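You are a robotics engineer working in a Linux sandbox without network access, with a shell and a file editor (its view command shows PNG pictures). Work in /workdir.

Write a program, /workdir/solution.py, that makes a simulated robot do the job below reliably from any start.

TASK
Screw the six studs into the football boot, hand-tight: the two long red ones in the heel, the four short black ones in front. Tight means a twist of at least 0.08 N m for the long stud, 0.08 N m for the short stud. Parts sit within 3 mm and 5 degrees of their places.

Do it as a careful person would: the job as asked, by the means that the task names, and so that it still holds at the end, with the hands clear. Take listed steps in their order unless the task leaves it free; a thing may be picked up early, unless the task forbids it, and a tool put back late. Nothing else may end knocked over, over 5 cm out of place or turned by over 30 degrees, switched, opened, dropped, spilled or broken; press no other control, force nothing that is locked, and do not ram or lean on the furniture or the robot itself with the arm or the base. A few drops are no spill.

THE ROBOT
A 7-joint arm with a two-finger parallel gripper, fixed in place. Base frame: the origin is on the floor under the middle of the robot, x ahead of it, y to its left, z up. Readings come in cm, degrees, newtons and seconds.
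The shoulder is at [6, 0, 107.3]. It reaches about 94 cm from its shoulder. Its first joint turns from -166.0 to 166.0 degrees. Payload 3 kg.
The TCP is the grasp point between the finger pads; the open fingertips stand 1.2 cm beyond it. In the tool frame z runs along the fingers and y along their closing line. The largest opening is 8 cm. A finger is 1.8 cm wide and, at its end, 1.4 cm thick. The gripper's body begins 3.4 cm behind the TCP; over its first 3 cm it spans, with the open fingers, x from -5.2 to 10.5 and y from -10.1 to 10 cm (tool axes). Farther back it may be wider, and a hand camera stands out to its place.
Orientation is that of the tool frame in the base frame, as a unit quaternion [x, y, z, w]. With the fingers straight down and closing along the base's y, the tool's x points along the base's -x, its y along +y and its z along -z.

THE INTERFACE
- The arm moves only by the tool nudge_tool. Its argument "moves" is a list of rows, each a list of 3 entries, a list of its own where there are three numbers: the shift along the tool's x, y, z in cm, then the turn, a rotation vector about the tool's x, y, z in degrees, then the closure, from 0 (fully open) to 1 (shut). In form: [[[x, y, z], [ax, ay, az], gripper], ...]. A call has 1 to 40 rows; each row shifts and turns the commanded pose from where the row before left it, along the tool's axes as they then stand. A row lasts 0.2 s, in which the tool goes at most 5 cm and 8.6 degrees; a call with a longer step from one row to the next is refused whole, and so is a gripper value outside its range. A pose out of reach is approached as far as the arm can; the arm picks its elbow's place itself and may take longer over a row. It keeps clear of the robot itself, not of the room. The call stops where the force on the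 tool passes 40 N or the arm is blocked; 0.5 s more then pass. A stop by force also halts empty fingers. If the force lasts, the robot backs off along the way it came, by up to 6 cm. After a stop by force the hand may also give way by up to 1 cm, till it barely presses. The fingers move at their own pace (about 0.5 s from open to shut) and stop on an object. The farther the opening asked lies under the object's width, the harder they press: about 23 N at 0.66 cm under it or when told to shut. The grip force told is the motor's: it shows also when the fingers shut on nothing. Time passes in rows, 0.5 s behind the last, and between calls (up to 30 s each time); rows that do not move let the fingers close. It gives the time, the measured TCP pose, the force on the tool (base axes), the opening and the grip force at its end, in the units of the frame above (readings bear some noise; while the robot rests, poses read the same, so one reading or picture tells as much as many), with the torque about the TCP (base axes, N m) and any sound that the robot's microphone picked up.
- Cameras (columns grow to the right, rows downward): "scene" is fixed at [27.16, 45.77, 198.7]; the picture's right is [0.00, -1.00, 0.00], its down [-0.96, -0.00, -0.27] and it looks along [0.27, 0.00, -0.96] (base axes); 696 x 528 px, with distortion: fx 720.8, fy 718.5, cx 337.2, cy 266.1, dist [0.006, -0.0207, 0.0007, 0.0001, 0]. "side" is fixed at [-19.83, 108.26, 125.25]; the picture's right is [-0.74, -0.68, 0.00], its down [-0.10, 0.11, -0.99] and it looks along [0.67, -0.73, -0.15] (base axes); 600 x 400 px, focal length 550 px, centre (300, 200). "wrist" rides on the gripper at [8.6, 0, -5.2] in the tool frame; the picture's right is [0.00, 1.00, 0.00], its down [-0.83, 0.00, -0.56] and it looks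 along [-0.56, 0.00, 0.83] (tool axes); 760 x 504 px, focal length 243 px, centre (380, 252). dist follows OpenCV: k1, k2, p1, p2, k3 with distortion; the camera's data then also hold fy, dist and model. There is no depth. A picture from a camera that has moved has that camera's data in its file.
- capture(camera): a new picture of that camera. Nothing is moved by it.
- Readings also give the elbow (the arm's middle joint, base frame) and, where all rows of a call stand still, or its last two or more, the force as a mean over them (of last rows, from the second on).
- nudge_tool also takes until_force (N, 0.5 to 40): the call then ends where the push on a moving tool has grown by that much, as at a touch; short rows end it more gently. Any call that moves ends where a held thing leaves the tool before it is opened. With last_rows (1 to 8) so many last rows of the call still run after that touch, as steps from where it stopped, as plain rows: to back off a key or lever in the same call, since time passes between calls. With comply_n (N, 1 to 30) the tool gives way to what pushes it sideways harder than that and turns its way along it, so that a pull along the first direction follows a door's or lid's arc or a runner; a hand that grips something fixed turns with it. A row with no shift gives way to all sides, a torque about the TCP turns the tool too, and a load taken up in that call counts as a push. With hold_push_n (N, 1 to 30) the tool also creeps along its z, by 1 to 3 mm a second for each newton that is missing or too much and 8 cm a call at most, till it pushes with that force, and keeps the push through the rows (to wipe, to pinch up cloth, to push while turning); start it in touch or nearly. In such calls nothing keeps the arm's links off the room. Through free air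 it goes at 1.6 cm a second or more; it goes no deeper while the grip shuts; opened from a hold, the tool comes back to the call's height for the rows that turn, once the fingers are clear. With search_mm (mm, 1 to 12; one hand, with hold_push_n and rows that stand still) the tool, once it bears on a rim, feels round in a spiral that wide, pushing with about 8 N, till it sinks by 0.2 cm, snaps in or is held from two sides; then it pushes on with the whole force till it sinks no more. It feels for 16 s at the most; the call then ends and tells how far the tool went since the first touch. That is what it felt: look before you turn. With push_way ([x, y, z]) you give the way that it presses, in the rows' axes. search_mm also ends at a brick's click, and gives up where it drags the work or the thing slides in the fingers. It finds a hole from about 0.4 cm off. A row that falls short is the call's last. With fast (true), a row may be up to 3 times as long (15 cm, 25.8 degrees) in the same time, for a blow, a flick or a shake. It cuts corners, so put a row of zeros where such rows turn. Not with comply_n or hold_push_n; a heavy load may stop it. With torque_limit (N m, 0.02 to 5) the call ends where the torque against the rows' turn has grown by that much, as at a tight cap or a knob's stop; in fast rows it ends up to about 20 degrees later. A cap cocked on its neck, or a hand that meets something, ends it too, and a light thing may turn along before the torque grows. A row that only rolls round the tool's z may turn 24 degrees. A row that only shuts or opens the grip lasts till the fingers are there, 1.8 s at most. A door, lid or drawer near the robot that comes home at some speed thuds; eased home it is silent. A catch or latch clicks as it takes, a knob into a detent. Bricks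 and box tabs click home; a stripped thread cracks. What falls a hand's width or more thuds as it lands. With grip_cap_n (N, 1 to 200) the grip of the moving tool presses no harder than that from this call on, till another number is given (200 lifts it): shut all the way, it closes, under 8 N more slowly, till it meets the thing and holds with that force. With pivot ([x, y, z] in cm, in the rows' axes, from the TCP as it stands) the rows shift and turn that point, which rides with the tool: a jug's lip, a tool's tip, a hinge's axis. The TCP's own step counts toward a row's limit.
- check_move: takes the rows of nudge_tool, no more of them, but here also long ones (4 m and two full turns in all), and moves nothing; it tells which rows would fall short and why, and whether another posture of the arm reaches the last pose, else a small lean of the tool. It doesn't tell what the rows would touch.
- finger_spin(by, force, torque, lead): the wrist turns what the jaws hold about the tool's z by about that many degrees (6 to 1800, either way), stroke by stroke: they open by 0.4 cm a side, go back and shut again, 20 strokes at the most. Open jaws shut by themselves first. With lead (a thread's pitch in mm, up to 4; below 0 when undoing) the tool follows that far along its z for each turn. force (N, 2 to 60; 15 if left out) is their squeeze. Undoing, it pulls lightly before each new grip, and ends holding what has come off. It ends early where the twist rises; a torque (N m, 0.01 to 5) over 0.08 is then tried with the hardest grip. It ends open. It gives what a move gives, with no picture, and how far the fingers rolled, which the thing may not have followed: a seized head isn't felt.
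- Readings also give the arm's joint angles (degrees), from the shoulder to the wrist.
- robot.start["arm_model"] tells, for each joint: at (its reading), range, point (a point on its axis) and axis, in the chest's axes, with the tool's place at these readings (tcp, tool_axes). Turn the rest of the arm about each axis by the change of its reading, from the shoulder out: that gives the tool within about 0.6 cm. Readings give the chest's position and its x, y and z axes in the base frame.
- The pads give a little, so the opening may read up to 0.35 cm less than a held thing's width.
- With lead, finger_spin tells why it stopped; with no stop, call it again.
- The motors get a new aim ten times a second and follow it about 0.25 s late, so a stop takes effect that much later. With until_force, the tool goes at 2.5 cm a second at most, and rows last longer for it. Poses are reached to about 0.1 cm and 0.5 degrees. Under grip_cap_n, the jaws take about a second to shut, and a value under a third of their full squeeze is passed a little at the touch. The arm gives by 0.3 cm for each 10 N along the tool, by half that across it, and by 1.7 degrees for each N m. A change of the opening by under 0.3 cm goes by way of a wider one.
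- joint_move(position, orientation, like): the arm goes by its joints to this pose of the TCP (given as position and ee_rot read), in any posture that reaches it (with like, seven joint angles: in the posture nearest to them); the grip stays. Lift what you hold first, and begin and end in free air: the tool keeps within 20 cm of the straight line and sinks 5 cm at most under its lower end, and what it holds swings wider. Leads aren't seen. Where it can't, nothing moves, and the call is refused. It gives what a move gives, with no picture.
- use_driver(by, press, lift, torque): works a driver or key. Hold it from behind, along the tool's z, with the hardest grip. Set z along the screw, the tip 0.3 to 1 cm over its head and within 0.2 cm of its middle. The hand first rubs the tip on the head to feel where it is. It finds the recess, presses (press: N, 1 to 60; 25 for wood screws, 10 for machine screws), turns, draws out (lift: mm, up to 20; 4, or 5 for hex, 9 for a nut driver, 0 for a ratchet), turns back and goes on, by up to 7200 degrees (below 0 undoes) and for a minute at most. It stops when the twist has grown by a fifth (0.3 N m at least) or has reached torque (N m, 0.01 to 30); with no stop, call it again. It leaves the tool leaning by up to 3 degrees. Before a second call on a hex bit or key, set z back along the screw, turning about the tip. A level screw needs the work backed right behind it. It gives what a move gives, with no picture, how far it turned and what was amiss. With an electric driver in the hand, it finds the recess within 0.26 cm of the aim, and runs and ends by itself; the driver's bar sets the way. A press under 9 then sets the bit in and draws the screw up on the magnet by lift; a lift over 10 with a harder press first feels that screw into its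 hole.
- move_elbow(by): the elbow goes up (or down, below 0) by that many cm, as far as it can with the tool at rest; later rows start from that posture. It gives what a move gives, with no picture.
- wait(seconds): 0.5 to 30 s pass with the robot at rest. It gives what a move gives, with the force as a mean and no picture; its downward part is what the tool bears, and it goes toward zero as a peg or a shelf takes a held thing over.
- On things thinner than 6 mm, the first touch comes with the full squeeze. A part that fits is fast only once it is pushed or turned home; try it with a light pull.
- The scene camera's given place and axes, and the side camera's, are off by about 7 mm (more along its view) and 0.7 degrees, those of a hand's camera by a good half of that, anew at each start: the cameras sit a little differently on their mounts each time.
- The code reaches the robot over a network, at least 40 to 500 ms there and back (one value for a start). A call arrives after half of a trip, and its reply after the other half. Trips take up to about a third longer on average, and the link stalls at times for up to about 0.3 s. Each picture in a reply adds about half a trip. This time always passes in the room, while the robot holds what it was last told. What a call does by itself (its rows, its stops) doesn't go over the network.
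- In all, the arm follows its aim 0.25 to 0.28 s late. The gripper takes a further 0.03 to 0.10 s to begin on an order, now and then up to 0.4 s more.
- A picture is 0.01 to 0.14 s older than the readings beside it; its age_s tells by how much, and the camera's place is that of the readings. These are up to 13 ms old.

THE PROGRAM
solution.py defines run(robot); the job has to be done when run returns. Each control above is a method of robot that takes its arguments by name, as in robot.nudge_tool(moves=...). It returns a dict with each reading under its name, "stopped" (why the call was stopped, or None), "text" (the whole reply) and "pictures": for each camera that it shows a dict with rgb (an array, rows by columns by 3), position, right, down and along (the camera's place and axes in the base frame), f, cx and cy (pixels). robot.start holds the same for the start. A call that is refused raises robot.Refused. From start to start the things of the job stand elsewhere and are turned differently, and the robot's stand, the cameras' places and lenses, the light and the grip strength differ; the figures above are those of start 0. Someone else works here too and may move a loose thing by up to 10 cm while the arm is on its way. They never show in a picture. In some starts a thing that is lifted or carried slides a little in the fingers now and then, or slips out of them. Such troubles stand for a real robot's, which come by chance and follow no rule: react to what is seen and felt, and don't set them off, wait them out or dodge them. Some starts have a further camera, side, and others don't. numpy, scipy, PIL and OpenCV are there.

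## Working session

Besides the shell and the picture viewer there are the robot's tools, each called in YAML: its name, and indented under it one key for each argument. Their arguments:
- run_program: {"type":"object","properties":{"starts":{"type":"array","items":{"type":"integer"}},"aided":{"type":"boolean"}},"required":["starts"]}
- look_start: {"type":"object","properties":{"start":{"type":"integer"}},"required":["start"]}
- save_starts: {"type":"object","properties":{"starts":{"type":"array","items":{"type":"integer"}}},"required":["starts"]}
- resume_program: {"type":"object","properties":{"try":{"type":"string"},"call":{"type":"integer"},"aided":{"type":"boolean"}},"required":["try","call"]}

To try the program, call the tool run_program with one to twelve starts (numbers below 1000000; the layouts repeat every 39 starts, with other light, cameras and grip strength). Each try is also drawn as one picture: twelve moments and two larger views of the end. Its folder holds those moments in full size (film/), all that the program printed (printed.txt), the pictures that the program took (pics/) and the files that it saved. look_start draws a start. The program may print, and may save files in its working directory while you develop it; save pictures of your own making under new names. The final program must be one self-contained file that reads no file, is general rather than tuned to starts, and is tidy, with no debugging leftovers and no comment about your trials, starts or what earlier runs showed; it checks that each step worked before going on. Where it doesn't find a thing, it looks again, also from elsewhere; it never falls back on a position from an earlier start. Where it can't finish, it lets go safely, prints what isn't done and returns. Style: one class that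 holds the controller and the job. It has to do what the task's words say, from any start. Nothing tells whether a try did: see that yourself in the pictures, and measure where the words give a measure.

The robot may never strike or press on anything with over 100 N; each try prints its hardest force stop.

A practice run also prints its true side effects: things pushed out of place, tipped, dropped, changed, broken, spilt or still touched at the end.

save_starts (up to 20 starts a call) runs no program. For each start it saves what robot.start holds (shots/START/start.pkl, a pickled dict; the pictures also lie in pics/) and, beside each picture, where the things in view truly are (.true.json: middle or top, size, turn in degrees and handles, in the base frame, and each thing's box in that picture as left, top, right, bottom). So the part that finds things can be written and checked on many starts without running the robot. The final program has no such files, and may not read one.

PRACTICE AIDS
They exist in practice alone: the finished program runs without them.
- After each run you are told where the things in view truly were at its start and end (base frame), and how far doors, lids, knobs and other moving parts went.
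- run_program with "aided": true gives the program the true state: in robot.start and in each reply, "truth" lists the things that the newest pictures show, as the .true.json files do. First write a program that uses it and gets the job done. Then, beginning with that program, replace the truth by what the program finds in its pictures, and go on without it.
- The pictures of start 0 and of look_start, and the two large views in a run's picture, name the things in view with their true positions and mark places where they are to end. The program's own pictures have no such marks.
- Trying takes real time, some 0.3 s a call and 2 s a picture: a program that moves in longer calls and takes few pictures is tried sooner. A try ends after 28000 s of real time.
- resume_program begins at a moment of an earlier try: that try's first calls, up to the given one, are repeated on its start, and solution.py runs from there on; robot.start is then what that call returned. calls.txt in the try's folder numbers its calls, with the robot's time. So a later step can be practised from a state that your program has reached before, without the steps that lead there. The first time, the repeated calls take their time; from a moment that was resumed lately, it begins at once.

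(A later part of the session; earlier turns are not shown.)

```bash
cd /workdir && sed -n 820,1250p src/main.py
```

```text
                + abs(np.degrees(np.arccos(sights[:, 2])) - 38) / 20)
        wish[self.gap(line, stud).min(1) < 0.3] = np.inf
        views = []
        for _ in range(2):
            cost = wish + self.rate(places, turns, self.width)
            best = cost.argmin()
            if not np.isfinite(cost[best]):
                raise RuntimeError("the stud cannot be seen from close by")
            self.travel(places[best], turns[best])
            views.append(self.look())
            wish = wish + 8 * ramp(np.degrees(np.arccos(np.clip(sights @ sights[best], -1, 1))), 55, 0)
        self.fit_pose(views, stud)
        return views

    # ------------------------------------------------------------------ picking up and setting down

    def pad_reach(self, lean):
        """How far a pad extends from its middle along a stud that it holds at that lean."""
        return abs(heading(lean)[..., :2]) @ self.PAD_HALF[::-1]

    def grip_place(self, seat, axis, turn, lean, start):
        """The TCP for pads that begin at start along the axis of a stud."""
        return seat + axis * np.asarray(start + self.pad_reach(lean))[..., None] - self.PAD_MIDDLE * turn[..., 2]

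    def failures(self, stud):
        return [grip for grip in self.failed_grips if np.linalg.norm(grip[0] - stud.middle) < 1]

    def plan_grip(self, stud, socket):
        """Chooses how to take a stud: best on the hexagon so that it can go straight in, else so
        that it can be propped up for another grip, else anyhow."""
        axis = stud.turn[:, 2]
        seat = stud.middle - stud.turn @ self.stud_middle(stud.long)
        flats = stud.turn[:, :2] @ heading(np.arange(0.0, 180, 60))[:, :2].T
        square = bearing(flats[:, 0]) + 30 if axis[2] > 0.97 else bearing(axis)
        yaw, tilt, on_hexagon, lift = combinations(square + np.arange(0, 360, 15), np.arange(-30, 46, 7.5),
                                                   (1, 0), np.arange(0, 0.8, 0.15))
        turns = attitude(yaw, tilt)
        local = axis @ turns
        skew = np.degrees(np.arcsin(abs(local[:, 1]).clip(0, 1)))
        lean = np.degrees(np.arctan2(local[:, 0], -local[:, 2]))
        along = unit(axis - local[:, 1:2] * turns[:, :, 1])
        places = self.grip_place(seat, along, turns, lean, np.where(on_hexagon, self.PAD_OVER_SEAT, -0.2))
        held_at = seat + along * np.where(on_hexagon, self.BODY_TOP[stud.long] - 0.15, 0.09)[:, None]
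        askew = skew > 20
        places[askew], held_at[askew] = stud.middle - self.PAD_MIDDLE * turns[askew, :, 2], stud.middle
        places += turns[:, :, 1] * np.sum((stud.middle - places) * turns[:, :, 1], 1, keepdims=True)
        places += lift[:, None] * UP
        inside = np.einsum("ni,nij->nj", held_at - places, turns)[:, ::2] - (0, self.PAD_MIDDLE)
        bite = (self.PAD_HALF - abs(inside)).min(1)
        off_flat = np.degrees(np.arccos(abs(turns[:, :, 1] @ flats).max(1).clip(0, 1)))
        leans = np.arange(-50, 51, 10)
        can_enter = np.array([self.sweep(socket, t) is not None for t in leans])
        direct = ((on_hexagon > 0) & (skew < 12) & (abs(lean) < 52)
                  & (np.interp(lean, leans, can_enter) > 0.99))
        can_prop = ~askew & (lean < self.PROPPED_TILT + 47) & (lean > -self.PROPPED_TILT - 35)
        cost = np.where(direct, abs(lean) / 25 + off_flat / 15,
                        np.where(can_prop, 6 + 2 * on_hexagon, 12 + 2 * on_hexagon + np.maximum(abs(lean) - 125, 0) / 10))
        cost += np.minimum(skew, 110 - skew) / 8 + 3 * ramp(bite, 0.4, 0.05) + abs(tilt) / 60 + lift
        cost[(bite < 0.08) | (askew & (on_hexagon > 0))] = np.inf
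        best = Record(cost=np.inf)
        order = [i for i in cost.argsort() if np.isfinite(cost[i])]
        for batch in (np.array(order[i:i + 150]) for i in range(0, len(order), 150)):
            if cost[batch[0]] > best.cost:
                break
            for play, extra in ((1.2, 0), (0.65, 1.2)):
                for wide in set(askew[batch]):
                    some, opening = batch[askew[batch] == wide], play + (2.5 if wide else 1.9)
                    total = cost[some] + extra + self.rate(places[some], turns[some], opening, stud,
                                                           -self.APPROACH * turns[some, :, 2])
                    for place, turn in self.failures(stud):
                        total[np.linalg.norm(turn_between(turn, turns[some]), axis=1) < 20] += 3
                    if total.min() < best.cost:
                        i = some[total.argmin()]
                        best = Record(cost=total.min(), place=places[i], turn=turns[i], opening=opening,
                                      direct=direct[i], askew=askew[i])
        if not np.isfinite(best.cost):
            raise RuntimeError("there is no room to take the stud")
        return best

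    def pick_up(self, stud, socket):
        """Takes a stud; tells whether it is held so that it can go into the socket."""
        self.set_fingers(6.0)
        self.failed_grips.append((stud.middle, np.eye(3)))
        views = self.inspect(stud)
        grip, planned = self.plan_grip(stud, socket), stud.middle
        self.failed_grips[-1] = planned, grip.turn
        back = -self.APPROACH * grip.turn[:, 2]
        self.set_fingers(grip.opening)
        self.travel(grip.place + back, grip.turn)
        crops = [self.close_up(view, planned) for view in views + [self.look()]]
        if crops[2].clear[crops[2].radius < 1].mean() > 0.5 and self.likeness(crops[2], stud) < 0.25:
            raise RuntimeError("the stud is not where it was")
        _, stud.middle, stud.turn = self.polish(crops, stud, planned, stud.turn, stud.turn[2, 2] > 0.9999)
        if np.linalg.norm(stud.middle - planned) > 0.4:
            raise RuntimeError("the stud is not where it was")
        off_propped = self.PROPPED_TILT - np.degrees(np.arccos(stud.turn[2, 2].clip(-1, 1)))
        if abs(off_propped) < 8:
            stud.turn = rotation(off_propped * unit(np.cross(UP, stud.turn[:, 2]))) @ stud.turn
        place = grip.place + (stud.middle - planned) * (1, 1, 0.5)
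        self.settle(place + back, grip.turn, within=0.15)
        if not self.glide(place, grip.turn, step=0.4, until_force=5):
            self.settle(place, grip.turn, within=0.12)
        elif np.linalg.norm(self.place - place) > 0.25:
            raise RuntimeError("something is in the fingers' way")
        opening = self.set_fingers(0)
        self.studs.remove(stud)
        if not 1.3 < opening < 2.9:
            raise RuntimeError("the fingers did not get the stud")
        middle, turn = (stud.middle - self.place) @ self.turn, self.turn.T @ stud.turn
        if not grip.askew:
            axis = unit(turn[:, 2] * (1, 0, 1))
            turn = np.column_stack([(0, 1, 0), np.cross(axis, (0, 1, 0)), axis])
        stud.middle, stud.turn = middle * (1, 0, 1), turn
        self.held = stud
        self.glide(self.place + 2.5 * UP, step=0.8)
        self.failed_grips.pop()
        return grip.direct and opening < 1.88

    def set_down(self):
        """Puts the held stud on free counter: propped up if the hand can tilt enough for that,
        else lying, and pointing where the next grip has room."""
        stud = self.held
        rows, columns = np.nonzero(self.free_counter[::10, ::10] > 3)
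        spots = self.map_point(10 * columns, 10 * rows)
        crowding = (2 * ramp(self.gap(spots + 9 * UP), 9, 3) + 3 * ramp(self.gap(spots + 4 * UP), 4, 2)
                    + 3 * ramp(self.free_counter[10 * rows, 10 * columns], 8, 3)
                    + np.linalg.norm(spots - self.place, axis=1) / 60)
        tilts = np.arange(-30, 46, 3.0)
        slants = np.degrees(np.arccos((attitude(0, tilts) @ stud.turn[:, 2])[:, 2].clip(-1, 1)))
        outcome = np.minimum(abs(slants - self.PROPPED_TILT) / 2, 6 + abs(slants - 97) / 8) + abs(tilts) / 40
        spot, yaw, choice = combinations(crowding.argsort()[:36:3], np.arange(0, 360, 20), outcome.argsort()[:4])
        if not len(spot):
            raise RuntimeError("there is no free counter")
        spot, choice = spot.astype(int), choice.astype(int)
        turns = attitude(yaw, tilts[choice])
        points = stud.middle + (stud.points - self.stud_middle(stud.long)) @ stud.turn.T
        places = spots[spot] - (turns @ stud.middle) * (1, 1, 0)
        places[:, 2] -= (points @ turns[:, 2].T).min(0)
        next_turns = attitude(bearing(turns @ stud.turn[:, 2]), -22)
        cost = (crowding[spot] + outcome[choice]
                + self.rate(places + 0.45 * UP, turns, 3.0, approach=np.tile(2 * UP, (len(spot), 1)))
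                + np.minimum(self.rate(spots[spot] + 2.5 * UP, next_turns, 3.0), 6))
        best = cost.argmin()
        if not np.isfinite(cost[best]):
            raise RuntimeError("there is no room to set the stud down")
        place, turn = places[best], turns[best]
        self.travel(place + 2 * UP, turn)
        self.glide(place + 1.0 * UP, turn, step=0.3, until_force=3)
        self.glide(place - 0.5 * UP, turn, step=0.08, until_force=2.5)
        stud.middle = self.place + self.turn @ stud.middle
        self.set_fingers(self.reading["opening"] + 1.2)
        self.glide(self.place - self.APPROACH * turn[:, 2], step=0.8)
        self.studs.insert(0, stud)

    # ------------------------------------------------------------------ screwing in

    def socket_pose(self, socket, yaw, lean, height):
        """The pose that holds a stud whose seat is that high over the socket."""
        turn = attitude(yaw, lean)
        return self.grip_place(self.sockets[socket] + height * UP, UP, turn, lean, self.PAD_OVER_SEAT), turn

    def sweep(self, socket, lean):
        """The longest clockwise stroke possible over a socket at that lean: first yaw and span."""
        yaws = np.arange(360.0, 0, -10)
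        places, turns = self.socket_pose(socket, yaws, lean, 0.1)
        held, self.held = self.held, None
        free = np.isfinite(self.rate(places, turns, self.STROKE_OPENING, approach=np.tile(2 * UP, (len(yaws), 1))))
        self.held = held
        joints = self.postures(places, turns)[0]
        onward = free & np.roll(free, -1) & (abs(np.roll(joints, -1, 0) - joints).max(1) < 25)
        spans = [np.r_[np.roll(onward, -i), False].argmin() for i in range(len(yaws))]
        first = int(np.argmax(spans))
        return (yaws[first], 10 * spans[first]) if spans[first] > 1 else None

    def caught(self):
        """Whether the thread's mouth holds the shank from two sides; centres the hand if so."""
        start, side, stops = self.place + 0.03 * UP, self.turn[:, 1], []
        for way in (1, -1):
            if not self.glide(start + 0.4 * way * side, step=0.05, until_force=3.5):
                self.glide(start)
                return False
            stops.append(self.place)
        return np.linalg.norm(stops[0] - stops[1]) < 0.3

    def feel_for_thread(self):
        """Slides the shank in a widening spiral until the thread's mouth holds it."""
        if self.caught():
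            return True
        angles = np.sqrt(np.arange(1, 71) / 70) * 1080
        spiral = self.place + heading(angles) * (angles / 1080 * 0.7)[:, None]
        for part in np.split(spiral, [20, 45]):
            self.glide(part[0], step=0.1, until_force=3)
            if self.follow(part, [self.turn] * len(part), until_force=3) and self.caught():
                return True
        return False

    def start_thread(self, socket):
        """Sets the held stud's shank into the socket and gives it a first turn."""
        stud = self.held
        shank_end = stud.middle - stud.turn @ (self.stud_middle(stud.long) + self.SHANK * UP)
        for error in (0, 6, -6):
            lean = np.degrees(np.arctan2(stud.turn[0, 2], -stud.turn[2, 2])) + error
            stroke = self.sweep(socket, lean)
            if stroke is None:
                continue
            turn = attitude(stroke[0], lean)
            place = self.sockets[socket] - turn @ shank_end
            self.travel(place + 1.5 * UP, turn)
            self.settle(place + 1.0 * UP, turn)
            if self.glide(place - 0.7 * UP, turn, step=0.1, until_force=3) and self.feel_for_thread():
                self.glide(self.place - 0.5 * UP, step=0.06, until_force=3)
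                self.sockets[socket, :2] = (self.place + self.turn @ shank_end)[:2]
                self.standing[socket] = Record(height=self.SHANK + 0.05, flat=None)
                self.stroke(socket, min(stroke[1], 180))
                return
            self.glide(self.place + 1.5 * UP, step=0.5)
        raise RuntimeError("the thread was not found")

    def turn_about(self, socket, angle, push=0.0, step=23.5, **options):
        """Turns the hand clockwise about the socket; tells whether a guard ended that."""
        hole, upright = self.sockets[socket], self.turn[2, 2] < -0.9995
        count = int(abs(angle) / (step if upright else min(step, 8.3))) + 1
        if upright:
            shift = ((hole - self.place) * (1, 1, 0) - push * UP) @ self.turn
            return self.nudge([(shift, STILL)] + [(STILL, angle / count * UP)] * count, **options)
        spins = rotation(-angle * np.arange(1, count + 1)[:, None] / count * UP)
        return self.follow(hole + spins @ (self.place - hole) - push * UP, spins @ self.turn, **options)

    def centre_socket(self, socket):
        """Shut fingers show where the stud stands along their closing line."""
        line = unit(self.turn[:, 1] * (1, 1, 0))
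        self.sockets[socket] += 0.8 * line * (line @ (self.place - self.sockets[socket]))

    def stroke(self, socket, angle):
        """Turns the gripped stud and lets go of it; tells whether it was tight. A rise of
        the twist counts only if a slow turn after it meets the full torque too."""
        stud, start = self.standing[socket], bearing(self.turn[:, 1])
        self.centre_socket(socket)
        for way, push, step in ((angle, 0.08, 23.5), (16, 0, 1.0)):
            missing = max(self.TIGHT_TORQUE - self.reading["moment"][2], 0.05)
            tight = self.turn_about(socket, way, push, step, torque_limit=missing)
            if not tight:
                break
            self.nudge([(STILL, STILL)] * 3)
        self.centre_socket(socket)
        end = bearing(self.turn[:, 1])
        stud.height -= (angle / 2 + wrap(start - end - angle / 2)) / 360 * self.PITCH
        stud.flat = end + 90 + 30 * (self.reading["opening"] > 1.72)
        self.set_fingers(self.STROKE_OPENING)
        return tight

    def best_stroke(self, socket):
        """The lean, first yaw and span of the strokes that suit a socket best."""
        strokes = [(lean, *stroke) for lean in (0, -10, 10, -17, 17, -24, 24, -31, 31)
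                   if (stroke := self.sweep(socket, lean)) and stroke[1] >= 70]
        if not strokes:
            raise RuntimeError("there is no room to turn the stud")
        return max(strokes, key=lambda stroke: stroke[2] - 1.5 * abs(stroke[0]))

    def tighten(self, socket):
        """Turns the standing stud in, stroke by stroke, until the wrist feels it tight."""
        stud, (lean, first, span) = self.standing[socket], self.best_stroke(socket)
        for _ in range(60):
            late = (first - stud.flat + 3) % 60 - 3
            place, turn = self.socket_pose(socket, first - late, lean, max(stud.height, 0))
            if (abs(np.degrees(np.arcsin(self.turn[2, 0])) - lean) < 2
                    and np.linalg.norm((self.place - self.sockets[socket])) < 2.7):
                self.turn_about(socket, late - ((first - bearing(self.turn[:, 1]) - 60) % 360 - 30))
            else:
                self.glide(self.place + 2 * UP, step=0.8)
                self.travel(place + 2 * UP, turn)
                self.settle(place + 2 * UP, turn)
                if self.glide(place, turn, step=0.4, until_force=5):
                    raise RuntimeError("something is in the fingers' way")
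            self.settle(place, turn)
            opening = self.set_fingers(0)
            if opening < 1.3 or stud.height > 1 or stud.height < -0.3:
                raise RuntimeError("the stud does not go in")
            if opening > 1.88:
                stud.height = max(stud.height, 0) + 0.15
                self.set_fingers(self.STROKE_OPENING)
            elif self.stroke(socket, span - late):
                return
        raise RuntimeError("the stud does not get tight")

    def look_at_socket(self, socket):
        """The height and heading of the stud under the hand, or None if the socket is empty."""
        long = socket < 2
        stud = Record(long=long, points=self.stud_points(long))
        middle = self.sockets[socket] + self.stud_middle(long)
        crops = [self.close_up(self.look(), middle)]
        steps = np.array([np.r_[0.04 * UP, STILL], np.r_[STILL, 3 * UP]])
        _, stud.middle, stud.turn = min(
            (self.refine(crops, stud, middle + height * UP, rotation(spin * UP), steps)
             for height, spin in zip(*combinations((0, 0.25, 0.5), (0, 20, 40)))), key=lambda fit: fit[0])
        if self.likeness(crops[0], stud) < 0.3:
            return None
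        return Record(height=stud.middle[2] - middle[2], flat=bearing(stud.turn[:, 0]) + 90)

    # ------------------------------------------------------------------ the job

    def fill(self, socket):
        """One go at a socket: it either gets its stud, or a stud is brought into a better pose."""
        if socket not in self.standing:
            studs = [stud for stud in self.studs if stud.long == (socket < 2)]
            if not studs:
                raise RuntimeError("no stud of that kind is in sight")
            if not self.pick_up(min(studs, key=lambda stud: len(self.failures(stud))), socket):
                self.set_down()
                return
            self.start_thread(socket)
        self.tighten(socket)
        self.glide(self.place + 2.5 * UP, step=0.8)
        seen = self.look_at_socket(socket)
        if min(self.standing[socket].height, seen.height if seen else 1) > 0.15:
            raise RuntimeError("the stud binds before it is down on the sole")
        self.done.add(socket)
        print(f"The {self.SOCKET_NAMES[socket]} stud is in and tight.")

    def let_go(self):
        """Frees the hand without dropping anything, and draws it back."""
        if self.held and not self.standing.keys() - self.done:
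            try:
                return self.set_down()
            except RuntimeError:
                if self.held:
                    self.glide(self.place + (self.counter - self.place[2]) * UP, step=0.3, until_force=3)
        if not self.width and self.reading["opening"] > 0.9:
            self.set_fingers(self.reading["opening"] + 1.1)
        self.glide(self.place - 2.5 * self.turn[:, 2], step=0.8)
        self.set_fingers(self.STROKE_OPENING)

    def recover(self, socket, thorough):
        """Finds out anew where things are."""
        self.let_go()
        if socket in self.standing:
            lean, first, span = self.best_stroke(socket)
            self.travel(*self.socket_pose(socket, first - span / 2, lean, 2.5))
            seen = self.look_at_socket(socket)
            if seen:
                self.standing[socket] = seen
                return
            del self.standing[socket]
        self.survey(self.look_around(thorough))

    def work(self):
        self.find_boot()
        self.survey(self.measure_boot() + self.look_around())
        troubled = False
        for socket in [*range(6)] * 2:
            setbacks = 0
            for _ in range(10):
                if socket in self.done or setbacks > 3:
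                    break
                try:
                    if troubled:
                        self.recover(socket, thorough=setbacks > 1)
                    troubled = False
                    self.fill(socket)
                except (RuntimeError, self.robot.Refused) as trouble:
                    print(f"At the {self.SOCKET_NAMES[socket]} socket:", trouble)
                    troubled, setbacks = True, setbacks + 1
        if troubled:
            self.let_go()

    def run(self):
        try:
            self.work()
            self.travel(*self.view_pose(self.on_boot(9, -3), self.yaw - 90, 0, 26))
        except (RuntimeError, self.robot.Refused) as trouble:
            print("Stopped:", trouble)
        missing = [name for k, name in enumerate(self.SOCKET_NAMES) if k not in self.done]
        print("Not done: " + ", ".join(missing) + "." if missing else "All six studs are in and tight.")


def run(robot):
    StudFitter(robot).run()
```

```bash
cd /workdir && ls dev tmp runs | head -100 && cat dev/dbg.py dev/off.py dev/ed.py dev/mk.sh dev/ev.sh dev/lg.sh
```

```text
dev:
_st.py
ba.py
base.py
cls.py
col.py
dbg.py
dims.py
e1.py
e2.py
e3.py
e4.py
e5.py
e6.py
e7.py
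e8.py
ed.py
ev.sh
fitproto.py
handshape.py
lay.py
lay2.py
leaf.py
lg.sh
look7.py
mk.sh
mont.py
off.py
orth.py
reach.py
shape.py
t1.py
t10.py
t2.py
t3.py
t4.py
t5.py
t6.py
t7.py
t8.py
t9.py
tri.py
vis0.py

runs:
003_start0
004_start0
005_start0
006_start0
007_start10
007_start13
007_start21
007_start25
007_start28
007_start30
007_start33
007_start37
008_start10
008_start21
009_start10
009_start49
009_start88
011_start0
011_start117
011_start39
011_start78
012_start0
012_start1
012_start2
013_start12
013_start13
013_start21
013_start22
013_start25
013_start28
013_start29
013_start30
013_start33
013_start37
013_start49
013_start6

tmp:
a.png
a0.png
a1.png
b.png
boots.pkl
boots_true.pkl
c.png
fits.pkl
m0.png
m12.png
m16.png
m4.png
m8.png
ma.png
main_v1.py
mb.png
stat.pkl


# ======================= development wrapper =======================
import sys, pickle, traceback, time
class Spy:
    def __init__(s, r):
        s.r = r; s.Refused = r.Refused; s.start = r.start; s.n = 0; s.clock = 0
    def __getattr__(s, name):
        f = getattr(s.r, name)
        def g(**k):
            s.n += 1
            try: o = f(**k)
            except s.Refused as e:
                print(f'   #{s.n} {name} REFUSED {str(e)[:150]}'); raise
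            if name == 'capture':
                if 'truth' in o: s.truth = o['truth']
                return o
            s.clock = o.get('clock', 0)
            R = Rotation.from_quat(o['ee_rot']).as_matrix()
            opt = {a[:5]: round(float(b), 2) for a, b in k.items() if a not in ('moves', 'grip_cap_n', 'position', 'like', 'orientation')}
            print(f"   #{s.n} t{s.clock:.0f} {name[:5]} r{len(k.get('moves', []))} {opt or ''} p{np.round(o['position'], 2).tolist()} y{wrap(bearing(R[:, 1]) + 90):.0f} l{np.degrees(np.arcsin(R[2, 0])):.1f} F{o['ft_force']} M{o['moment'][2]} o{o['opening']} q3 {o['joint angles'][2]:.0f} q7 {o['joint angles'][6]:.0f}",
                  (o['stopped'] or '')[:110], ('SOUND ' + str(o['sound'])) if o.get('sound') else '')
            return o
        return g
def show(x):
    if isinstance(x, Record):
        d = x.__dict__
        if 'middle' in d:
            t = f" tilt{np.degrees(np.arccos(np.clip(d['turn'][2, 2], -1, 1))):.0f} az{bearing(d['turn'][:, 2]):.0f} hex{wrap(bearing(d['turn'][:, 0]), 60):.0f}" if 'turn' in d else f" s{d.get('score', 0):.2f}"
            return f"<{'L' if d.get('long') else 'S'} {np.round(d['middle'], 2).tolist()}{t}>"
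        if 'rgb' in d: return '<view>'
        return str({k: (f"y{wrap(bearing(v[:, 1]) + 90):.0f} l{np.degrees(np.arcsin(v[2, 0])):.0f}" if k == 'turn' else show(v)) for k, v in d.items()})
    if isinstance(x, (list, tuple)): return '[' + ','.join(show(v) for v in x[:8]) + ']'
    if isinstance(x, (np.ndarray, float, np.floating)): return str(np.round(x, 2).tolist())[:60]
    return str(x)
def traced(name):
    f = getattr(StudFitter, name)
    def g(self, *a, **k):
        t0 = time.process_time()
        if name in LOUD: print(f'> {name} {show(a)} #{self.robot.n}')
        if name == 'feel_for_thread': self.look()
        if name in ('fit_pose', 'survey'):
            state = {k: v for k, v in self.__dict__.items() if k != 'robot'}
            state['reading'] = {k: v for k, v in self.reading.items() if k != 'pictures'}
            pickle.dump((state, [slim(v) for v in a[0]], a[1:]), open(f'x{self.robot.n:04d}_{name}.pkl', 'wb'))
        try: o = f(self, *a, **k)
        except RuntimeError as e:
            print(f'! {name} {e}'); raise
        extra = ''
        if name == 'survey': extra = show(self.studs) + ' rack ' + show(self.rack[:2]) + ' card ' + show((self.card[0] - self.origin) @ self.card[1])
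        if name == 'calibrate': extra = show(self.mount) + show(self.origin) + show(self.yaw)
        if name == 'fit_pose': extra = show(a[1])
        if name == 'pick_up': extra = show(self.held.middle) + ' axis ' + show(self.held.turn[:, 2])
        if name in ('tighten', 'start_thread'): extra = show(self.standing[a[0]]) + show(self.sockets[a[0]])
        print(f'< {name} {show(o)} {extra} cpu{time.process_time() - t0:.1f}')
        return o
    setattr(StudFitter, name, g)
def slim(v):
    d = dict(v.__dict__); d['rgb'] = d['rgb'].astype(np.uint8); d.pop('redness'); d.pop('blueness'); return d
LOUD = 'fill pick_up set_down start_thread tighten let_go recover feel_for_thread'.split()
for _n in LOUD + 'calibrate survey fit_pose plan_grip caught look_at_socket best_stroke'.split():
    if hasattr(StudFitter, _n): traced(_n)
_look = StudFitter.look
def look(self):
    v = _look(self)
    who = sys._getframe(1).f_code.co_name
    if who not in ('look_at', 'measure_boot', 'inspect'):
        state = dict(held=self.held, studs=self.studs, sockets=self.sockets, origin=self.origin, yaw=self.yaw)
        pickle.dump((state, slim(v)), open(f'x{self.robot.n:04d}_{who}.pkl', 'wb'))
    return v
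StudFitter.look = look
def run(robot):
    keep = sys.stdout
    sys.stdout = open('log.txt', 'w', buffering=1)
    spy = Spy(robot); F = StudFitter(spy)
    try:
        DEV(F) if 'DEV' in globals() else F.run()
    except Exception:
        traceback.print_exc(file=sys.stdout); keep.write(traceback.format_exc()[-500:])
    sys.stdout = keep
    print('done', sorted(F.done), 'calls', spy.n, 'clock', spy.clock)
"""offline helpers"""
import sys,pickle,glob,time,numpy as np,cv2
sys.path[:0]=['/workdir/src','/workdir/dev']
from main import *
from mont import mont
class Fake:
    class Refused(Exception): pass
    def __init__(s,start): s.start=start
def old(s):
    info=pickle.load(open(f'/workdir/runs/007_start{s}/info.pkl','rb')); F=StudFitter(Fake(info['start'])); F.find_boot()
    def load(f):
        p=pickle.load(open(f,'rb')); v=F.make_view(p); v.place,v.turn,v.opening=p['tcp'],p['R'],p['opening']; return F.aim_view(v,F.mount)
    V=[load(f) for f in sorted(glob.glob(f'/workdir/runs/007_start{s}/x*_cal.pkl'))]
    F.match_boot(V[0]); ok=F.calibrate(V)
    return F,info,V,[load(f) for f in sorted(glob.glob(f'/workdir/runs/007_start{s}/x*_stud.pkl'))],ok
def inboot(F,p): d=np.asarray(p)-F.origin; return np.array([d@heading(F.yaw),d@heading(F.yaw+90),d[2]+F.SOLE_HEIGHT])
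def unslim(d):
    v=Record(**d); v.rgb=v.rgb.astype(np.float32); logs=np.log(cv2.GaussianBlur(v.rgb,(0,0),0.6)+6); v.redness=logs[...,0]-logs[...,1]; v.blueness=logs[...,2]-logs[...,1]; return v
def blank():
    return StudFitter(Fake(pickle.load(open('/workdir/shots/0/start.pkl','rb'))))
def load(f):
    x=pickle.load(open(f,'rb')); F=blank(); F.__dict__.update(x[0])
    if len(x)==3: return F,[unslim(d) for d in x[1]],x[2]
    return F,unslim(x[1])
def overlay(F,v,stud,middle,turn,half=45,scale=4,colour=(0,255,255)):
    c=F.project(v,middle); x0,y0=(c-half).round().astype(int)
    im=cv2.warpAffine(v.rgb[...,::-1].astype(np.uint8),np.float32([[scale,0,-x0*scale],[0,scale,-y0*scale]]),(2*half*scale,)*2,flags=cv2.INTER_CUBIC)
    if stud is not None:
        P=(F.project(v,middle+(stud.points-F.stud_middle(stud.long))@turn.T)-(x0,y0))*scale
        for p in P: cv2.circle(im,tuple(np.rint(p).astype(int)),1,colour,-1)
    return im
import re
P='/workdir/src/main.py'
def rd(): return open(P).read()
def rep(a,b,n=1):
    s=rd(); assert s.count(a)==n,(s.count(a),a); open(P,'w').write(s.replace(a,b))
def method(name,new):
    s=rd(); m=re.search(r'^(    @\w+\n)?    def '+name+r'\(.*?(?=^    (?:def |@|# ---)|^\ndef run\(robot)',s,re.S|re.M); assert m,name
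    new=new.strip('\n'); tail='\n' if s[m.end():].startswith('\ndef run(robot') else '\n\n'
    open(P,'w').write(s[:m.start()]+(new+tail if new else '')+s[m.end():])
#!/bin/bash
cd /workdir; cat src/main.py dev/dbg.py "$@" > solution.py; python3 -m py_compile solution.py && echo built
#!/bin/bash
# events of a run
for d in "$@"; do echo "== $d"; grep -E '^(At |Stopped|Not done|Trace|[A-Za-z]*Error|A view|> set_down|< caught F)|SOUND|REFUSED' $d/log.txt | cut -c1-170 | uniq -c; done
#!/bin/bash
# lg.sh run from to : high-level log between call numbers ; with 4th arg also the calls
awk -v a=$2 -v b=$3 -v all=$4 '{ if (match($0,/^   #[0-9]+/)) { n=substr($0,5,RLENGTH-4)+0; if (all && n>=a && n<=b) print } else if (n>=a && n<=b) print }' runs/$1/log.txt | grep -vE '^< (fill|let_go|set_down|recover|feel)|^> (fill|feel)|^! fill' | sed -E "s/'//g; s/nudge //; s/ cpu[0-9.]+//; s/None //; s/, /,/g; s/stopped in row/@/; s/the force on the tool changed by as much as was asked.*/F/; s/the torque grew.*/T/" | cut -c1-${W:-170}
```

```bash
cd /workdir && cat dev/t2.py dev/t4.py dev/t6.py; ls runs/013_start13; ls shots | tr '\n' ' '
```

```text
from off import *
B=pickle.load(open('/workdir/tmp/boots_true.pkl','rb'))
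for s in range(39):
    st=pickle.load(open(f'/workdir/shots/{s}/start.pkl','rb')); F=StudFitter(Fake(st)); t=time.time(); F.find_boot()
    e=F.origin-B[s][0]
    F.origin=np.array(B[s][0]); F.origin[2]=100.78; F.yaw=np.degrees(B[s][1]); F.sockets=F.on_boot(*F.SOCKETS.T); F.card=F.on_boot(0,5.5),heading(F.yaw+90)
    out=[]
    for w in [(9,-3,0,0,0,26),(6, 0, 0, -90, 10, 20), (6, 0, 0, -45, -20, 19), (9, 0, 0, 0, 22, 17),(12, 0, 0, 45, -20, 19), (12, 0, 0, 90, 10, 20),(27, -6, -10, 20, 12, 27), (9, -9, -10, 0, 15, 27), (-11, -5, -10, -20, 12, 27)]:
        try:
            p,R=F.view_pose(F.on_boot(*w[:3]),F.yaw-90+w[3],w[4],w[5]); out.append(int(wrap(bearing(R[:,1])+90-(F.yaw-90+w[3]))))
        except RuntimeError as x: out.append('X')
    t1=time.time()
    sw=[]
    for k in range(6):
        strokes={t:F.sweep(k,t) for t in (0,-10,10,-17,17,-24,24,-31,31)}
        lean=max(strokes,key=lambda t:(strokes[t] or (0,-99))[1]-1.5*abs(t)); sw.append((lean,int((strokes[lean] or (0,0))[1])))
    print(s,e.round(0),out,sw,round(t1-t,1),round(time.time()-t1,1))
from off import *
ims=[]
for f in sys.argv[1:]:
    F,V,_=load(f); F.survey(V)
    h=0; corner=F.map_point(0,0,h); steps=F.map_point(1,0,h)-corner,F.map_point(0,1,h)-corner; tot=0
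    for v in V:
        m=F.past_hand(v); tot=tot+cv2.warpPerspective(np.dstack([v.rgb*m[...,None],m]),v.matrix@np.column_stack([*steps,corner-v.eye]),F.MAP_SIZE,flags=cv2.INTER_LINEAR|cv2.WARP_INVERSE_MAP)
    im=np.ascontiguousarray((tot[...,:3]/np.maximum(tot[...,3:],.1))[...,::-1].astype(np.uint8))
    r,c=np.mgrid[:240,:360]; P=F.map_point(c,r); rad=np.linalg.norm((P-F.arm.points[0])[...,:2],axis=-1)
    for R in (60,70,80): im[abs(rad-R)<.12]=(255,255,0)
    im[(F.free_counter>2.9)&(F.free_counter<3.15)]=(0,255,0); im[abs(F.gap(P+0.8*UP)-0.3)<.1]=(0,0,255)
    ims.append(im[::-1]); print(f[-35:],[(int(s.long),round(float(s.score),2),inboot(F,s.middle).round(1).tolist()) for s in F.studs])
mont(ims,'/workdir/tmp/a.png',cols=2,scale=1.7)
from off import *
for f in sys.argv[1:]:
  F,V,(stud,)=load(f); F.fit_pose(V,stud)
  F.studs=[s for s in F.studs if np.linalg.norm(s.middle-stud.middle)>1.5]
  print(inboot(F,stud.middle).round(2),inboot(F,F.rack[0]).round(2),F.rack[1],stud.turn[:,2].round(2),len(F.studs))
  for yaw in (-105,-97,-90,-83,83,90,97,105):
    row=[]
    for tilt in ((-45,-37.5,-34,-30,-26) if yaw<0 else (34,37.5,41,45,52)):
        R=attitude(yaw+F.yaw,tilt); 
        r=[F.hand_room((stud.middle+l*UP-0.35*R[:,2])[None],R[None],2.55)[:,0] for l in (0.3,0.75)]
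        row.append('%4.1f/%4.1f,%4.1f/%4.1f %d|'%(r[0][0],r[1][0],r[0][1],r[1][1],F.postures(stud.middle[None],R[None])[1][0]))
    print(yaw,' '.join(row))
calls.txt
film
film.png
log.txt
pics
printed.txt
solution.py
x0019_survey.pkl
x0024_fit_pose.pkl
x0032_survey.pkl
x0037_fit_pose.pkl
x0040_pick_up.pkl
x0049_g.pkl
x0106_look_at_socket.pkl
x0111_fit_pose.pkl
x0119_survey.pkl
x0124_fit_pose.pkl
x0138_survey.pkl
x0144_fit_pose.pkl
x0160_survey.pkl
x0167_fit_pose.pkl
x0175_survey.pkl
x0181_fit_pose.pkl
x0184_pick_up.pkl
x0195_g.pkl
x0243_look_at_socket.pkl
x0248_fit_pose.pkl
x0252_pick_up.pkl
x0263_g.pkl
x0318_look_at_socket.pkl
x0323_fit_pose.pkl
x0326_pick_up.pkl
x0336_g.pkl
x0390_look_at_socket.pkl
x0395_fit_pose.pkl
x0398_pick_up.pkl
x0409_survey.pkl
x0414_fit_pose.pkl
x0418_pick_up.pkl
x0428_g.pkl
x0477_look_at_socket.pkl
x0482_fit_pose.pkl
x0490_survey.pkl
x0495_fit_pose.pkl
x0509_survey.pkl
x0514_fit_pose.pkl
x0528_survey.pkl
x0533_fit_pose.pkl
0 1 10 11 117 12 13 14 15 16 17 18 19 2 20 21 22 23 24 25 26 27 28 29 3 30 31 32 33 34 35 36 37 38 39 4 5 6 7 78 8 9 
```

```bash
cd /workdir && cd dev && python3 t4.py $(for s in 13 25 28 33 37 30; do ls ../runs/013_start$s/x*_survey.pkl | head -1; done)
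```

```text
./runs/013_start13/x0019_survey.pkl [(1, 1.1, [1.0, -8.0, 1.4]), (0, 0.98, [7.8, -10.6, 2.4]), (0, 0.98, [12.8, -10.4, 2.4]), (0, 0.98, [17.8, -10.4, 2.4]), (0, 0.95, [-9.8, 4.2, 1.4]), (1, 0.9, [22.8, -10.2, 1.9])]
./runs/013_start25/x0019_survey.pkl [(0, 0.99, [11.8, -10.6, 2.4]), (0, 0.99, [6.8, -10.4, 2.4]), (0, 0.98, [16.8, -10.6, 2.4]), (0, 0.95, [-11.4, -10.8, 1.4]), (1, 0.91, [26.6, 0.4, 0.9])]
./runs/013_start28/x0019_survey.pkl [(0, 0.97, [4.4, -11.0, 2.4]), (0, 0.97, [9.4, -10.6, 2.4]), (0, 0.97, [14.2, -10.2, 2.4]), (0, 0.96, [-11.6, -8.2, 1.4]), (1, 0.89, [25.8, 2.2, 0.9]), (1, 0.87, [-0.6, -11.4, 1.9])]
./runs/013_start33/x0019_survey.pkl [(1, 1.01, [27.6, -14.2, 0.9]), (0, 0.98, [5.0, -11.8, 2.4]), (0, 0.97, [10.0, -11.8, 2.4]), (0, 0.97, [15.0, -11.8, 2.4]), (0, 0.95, [-11.8, -12.0, 1.4]), (1, 0.94, [-0.0, -11.8, 1.9])]
./runs/013_start37/x0019_survey.pkl [(1, 1.1, [-7.4, -12.6, 1.4]), (0, 0.98, [6.4, -10.4, 2.4]), (0, 0.98, [16.2, -10.4, 2.4]), (1, 0.93, [27.0, -9.0, 0.9]), (0, 0.9, [-17.0, -5.8, 1.4]), (0, 0.86, [14.0, -14.2, 0.9])]
./runs/013_start30/x0019_survey.pkl [(0, 1.0, [9.8, -9.4, 2.4]), (0, 0.99, [14.8, -9.2, 2.4]), (0, 0.98, [5.0, -9.4, 2.4]), (0, 0.98, [-10.8, -10.0, 1.4]), (1, 0.98, [26.4, -4.6, 0.9]), (1, 0.89, [-0.2, -9.6, 1.9])]
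```

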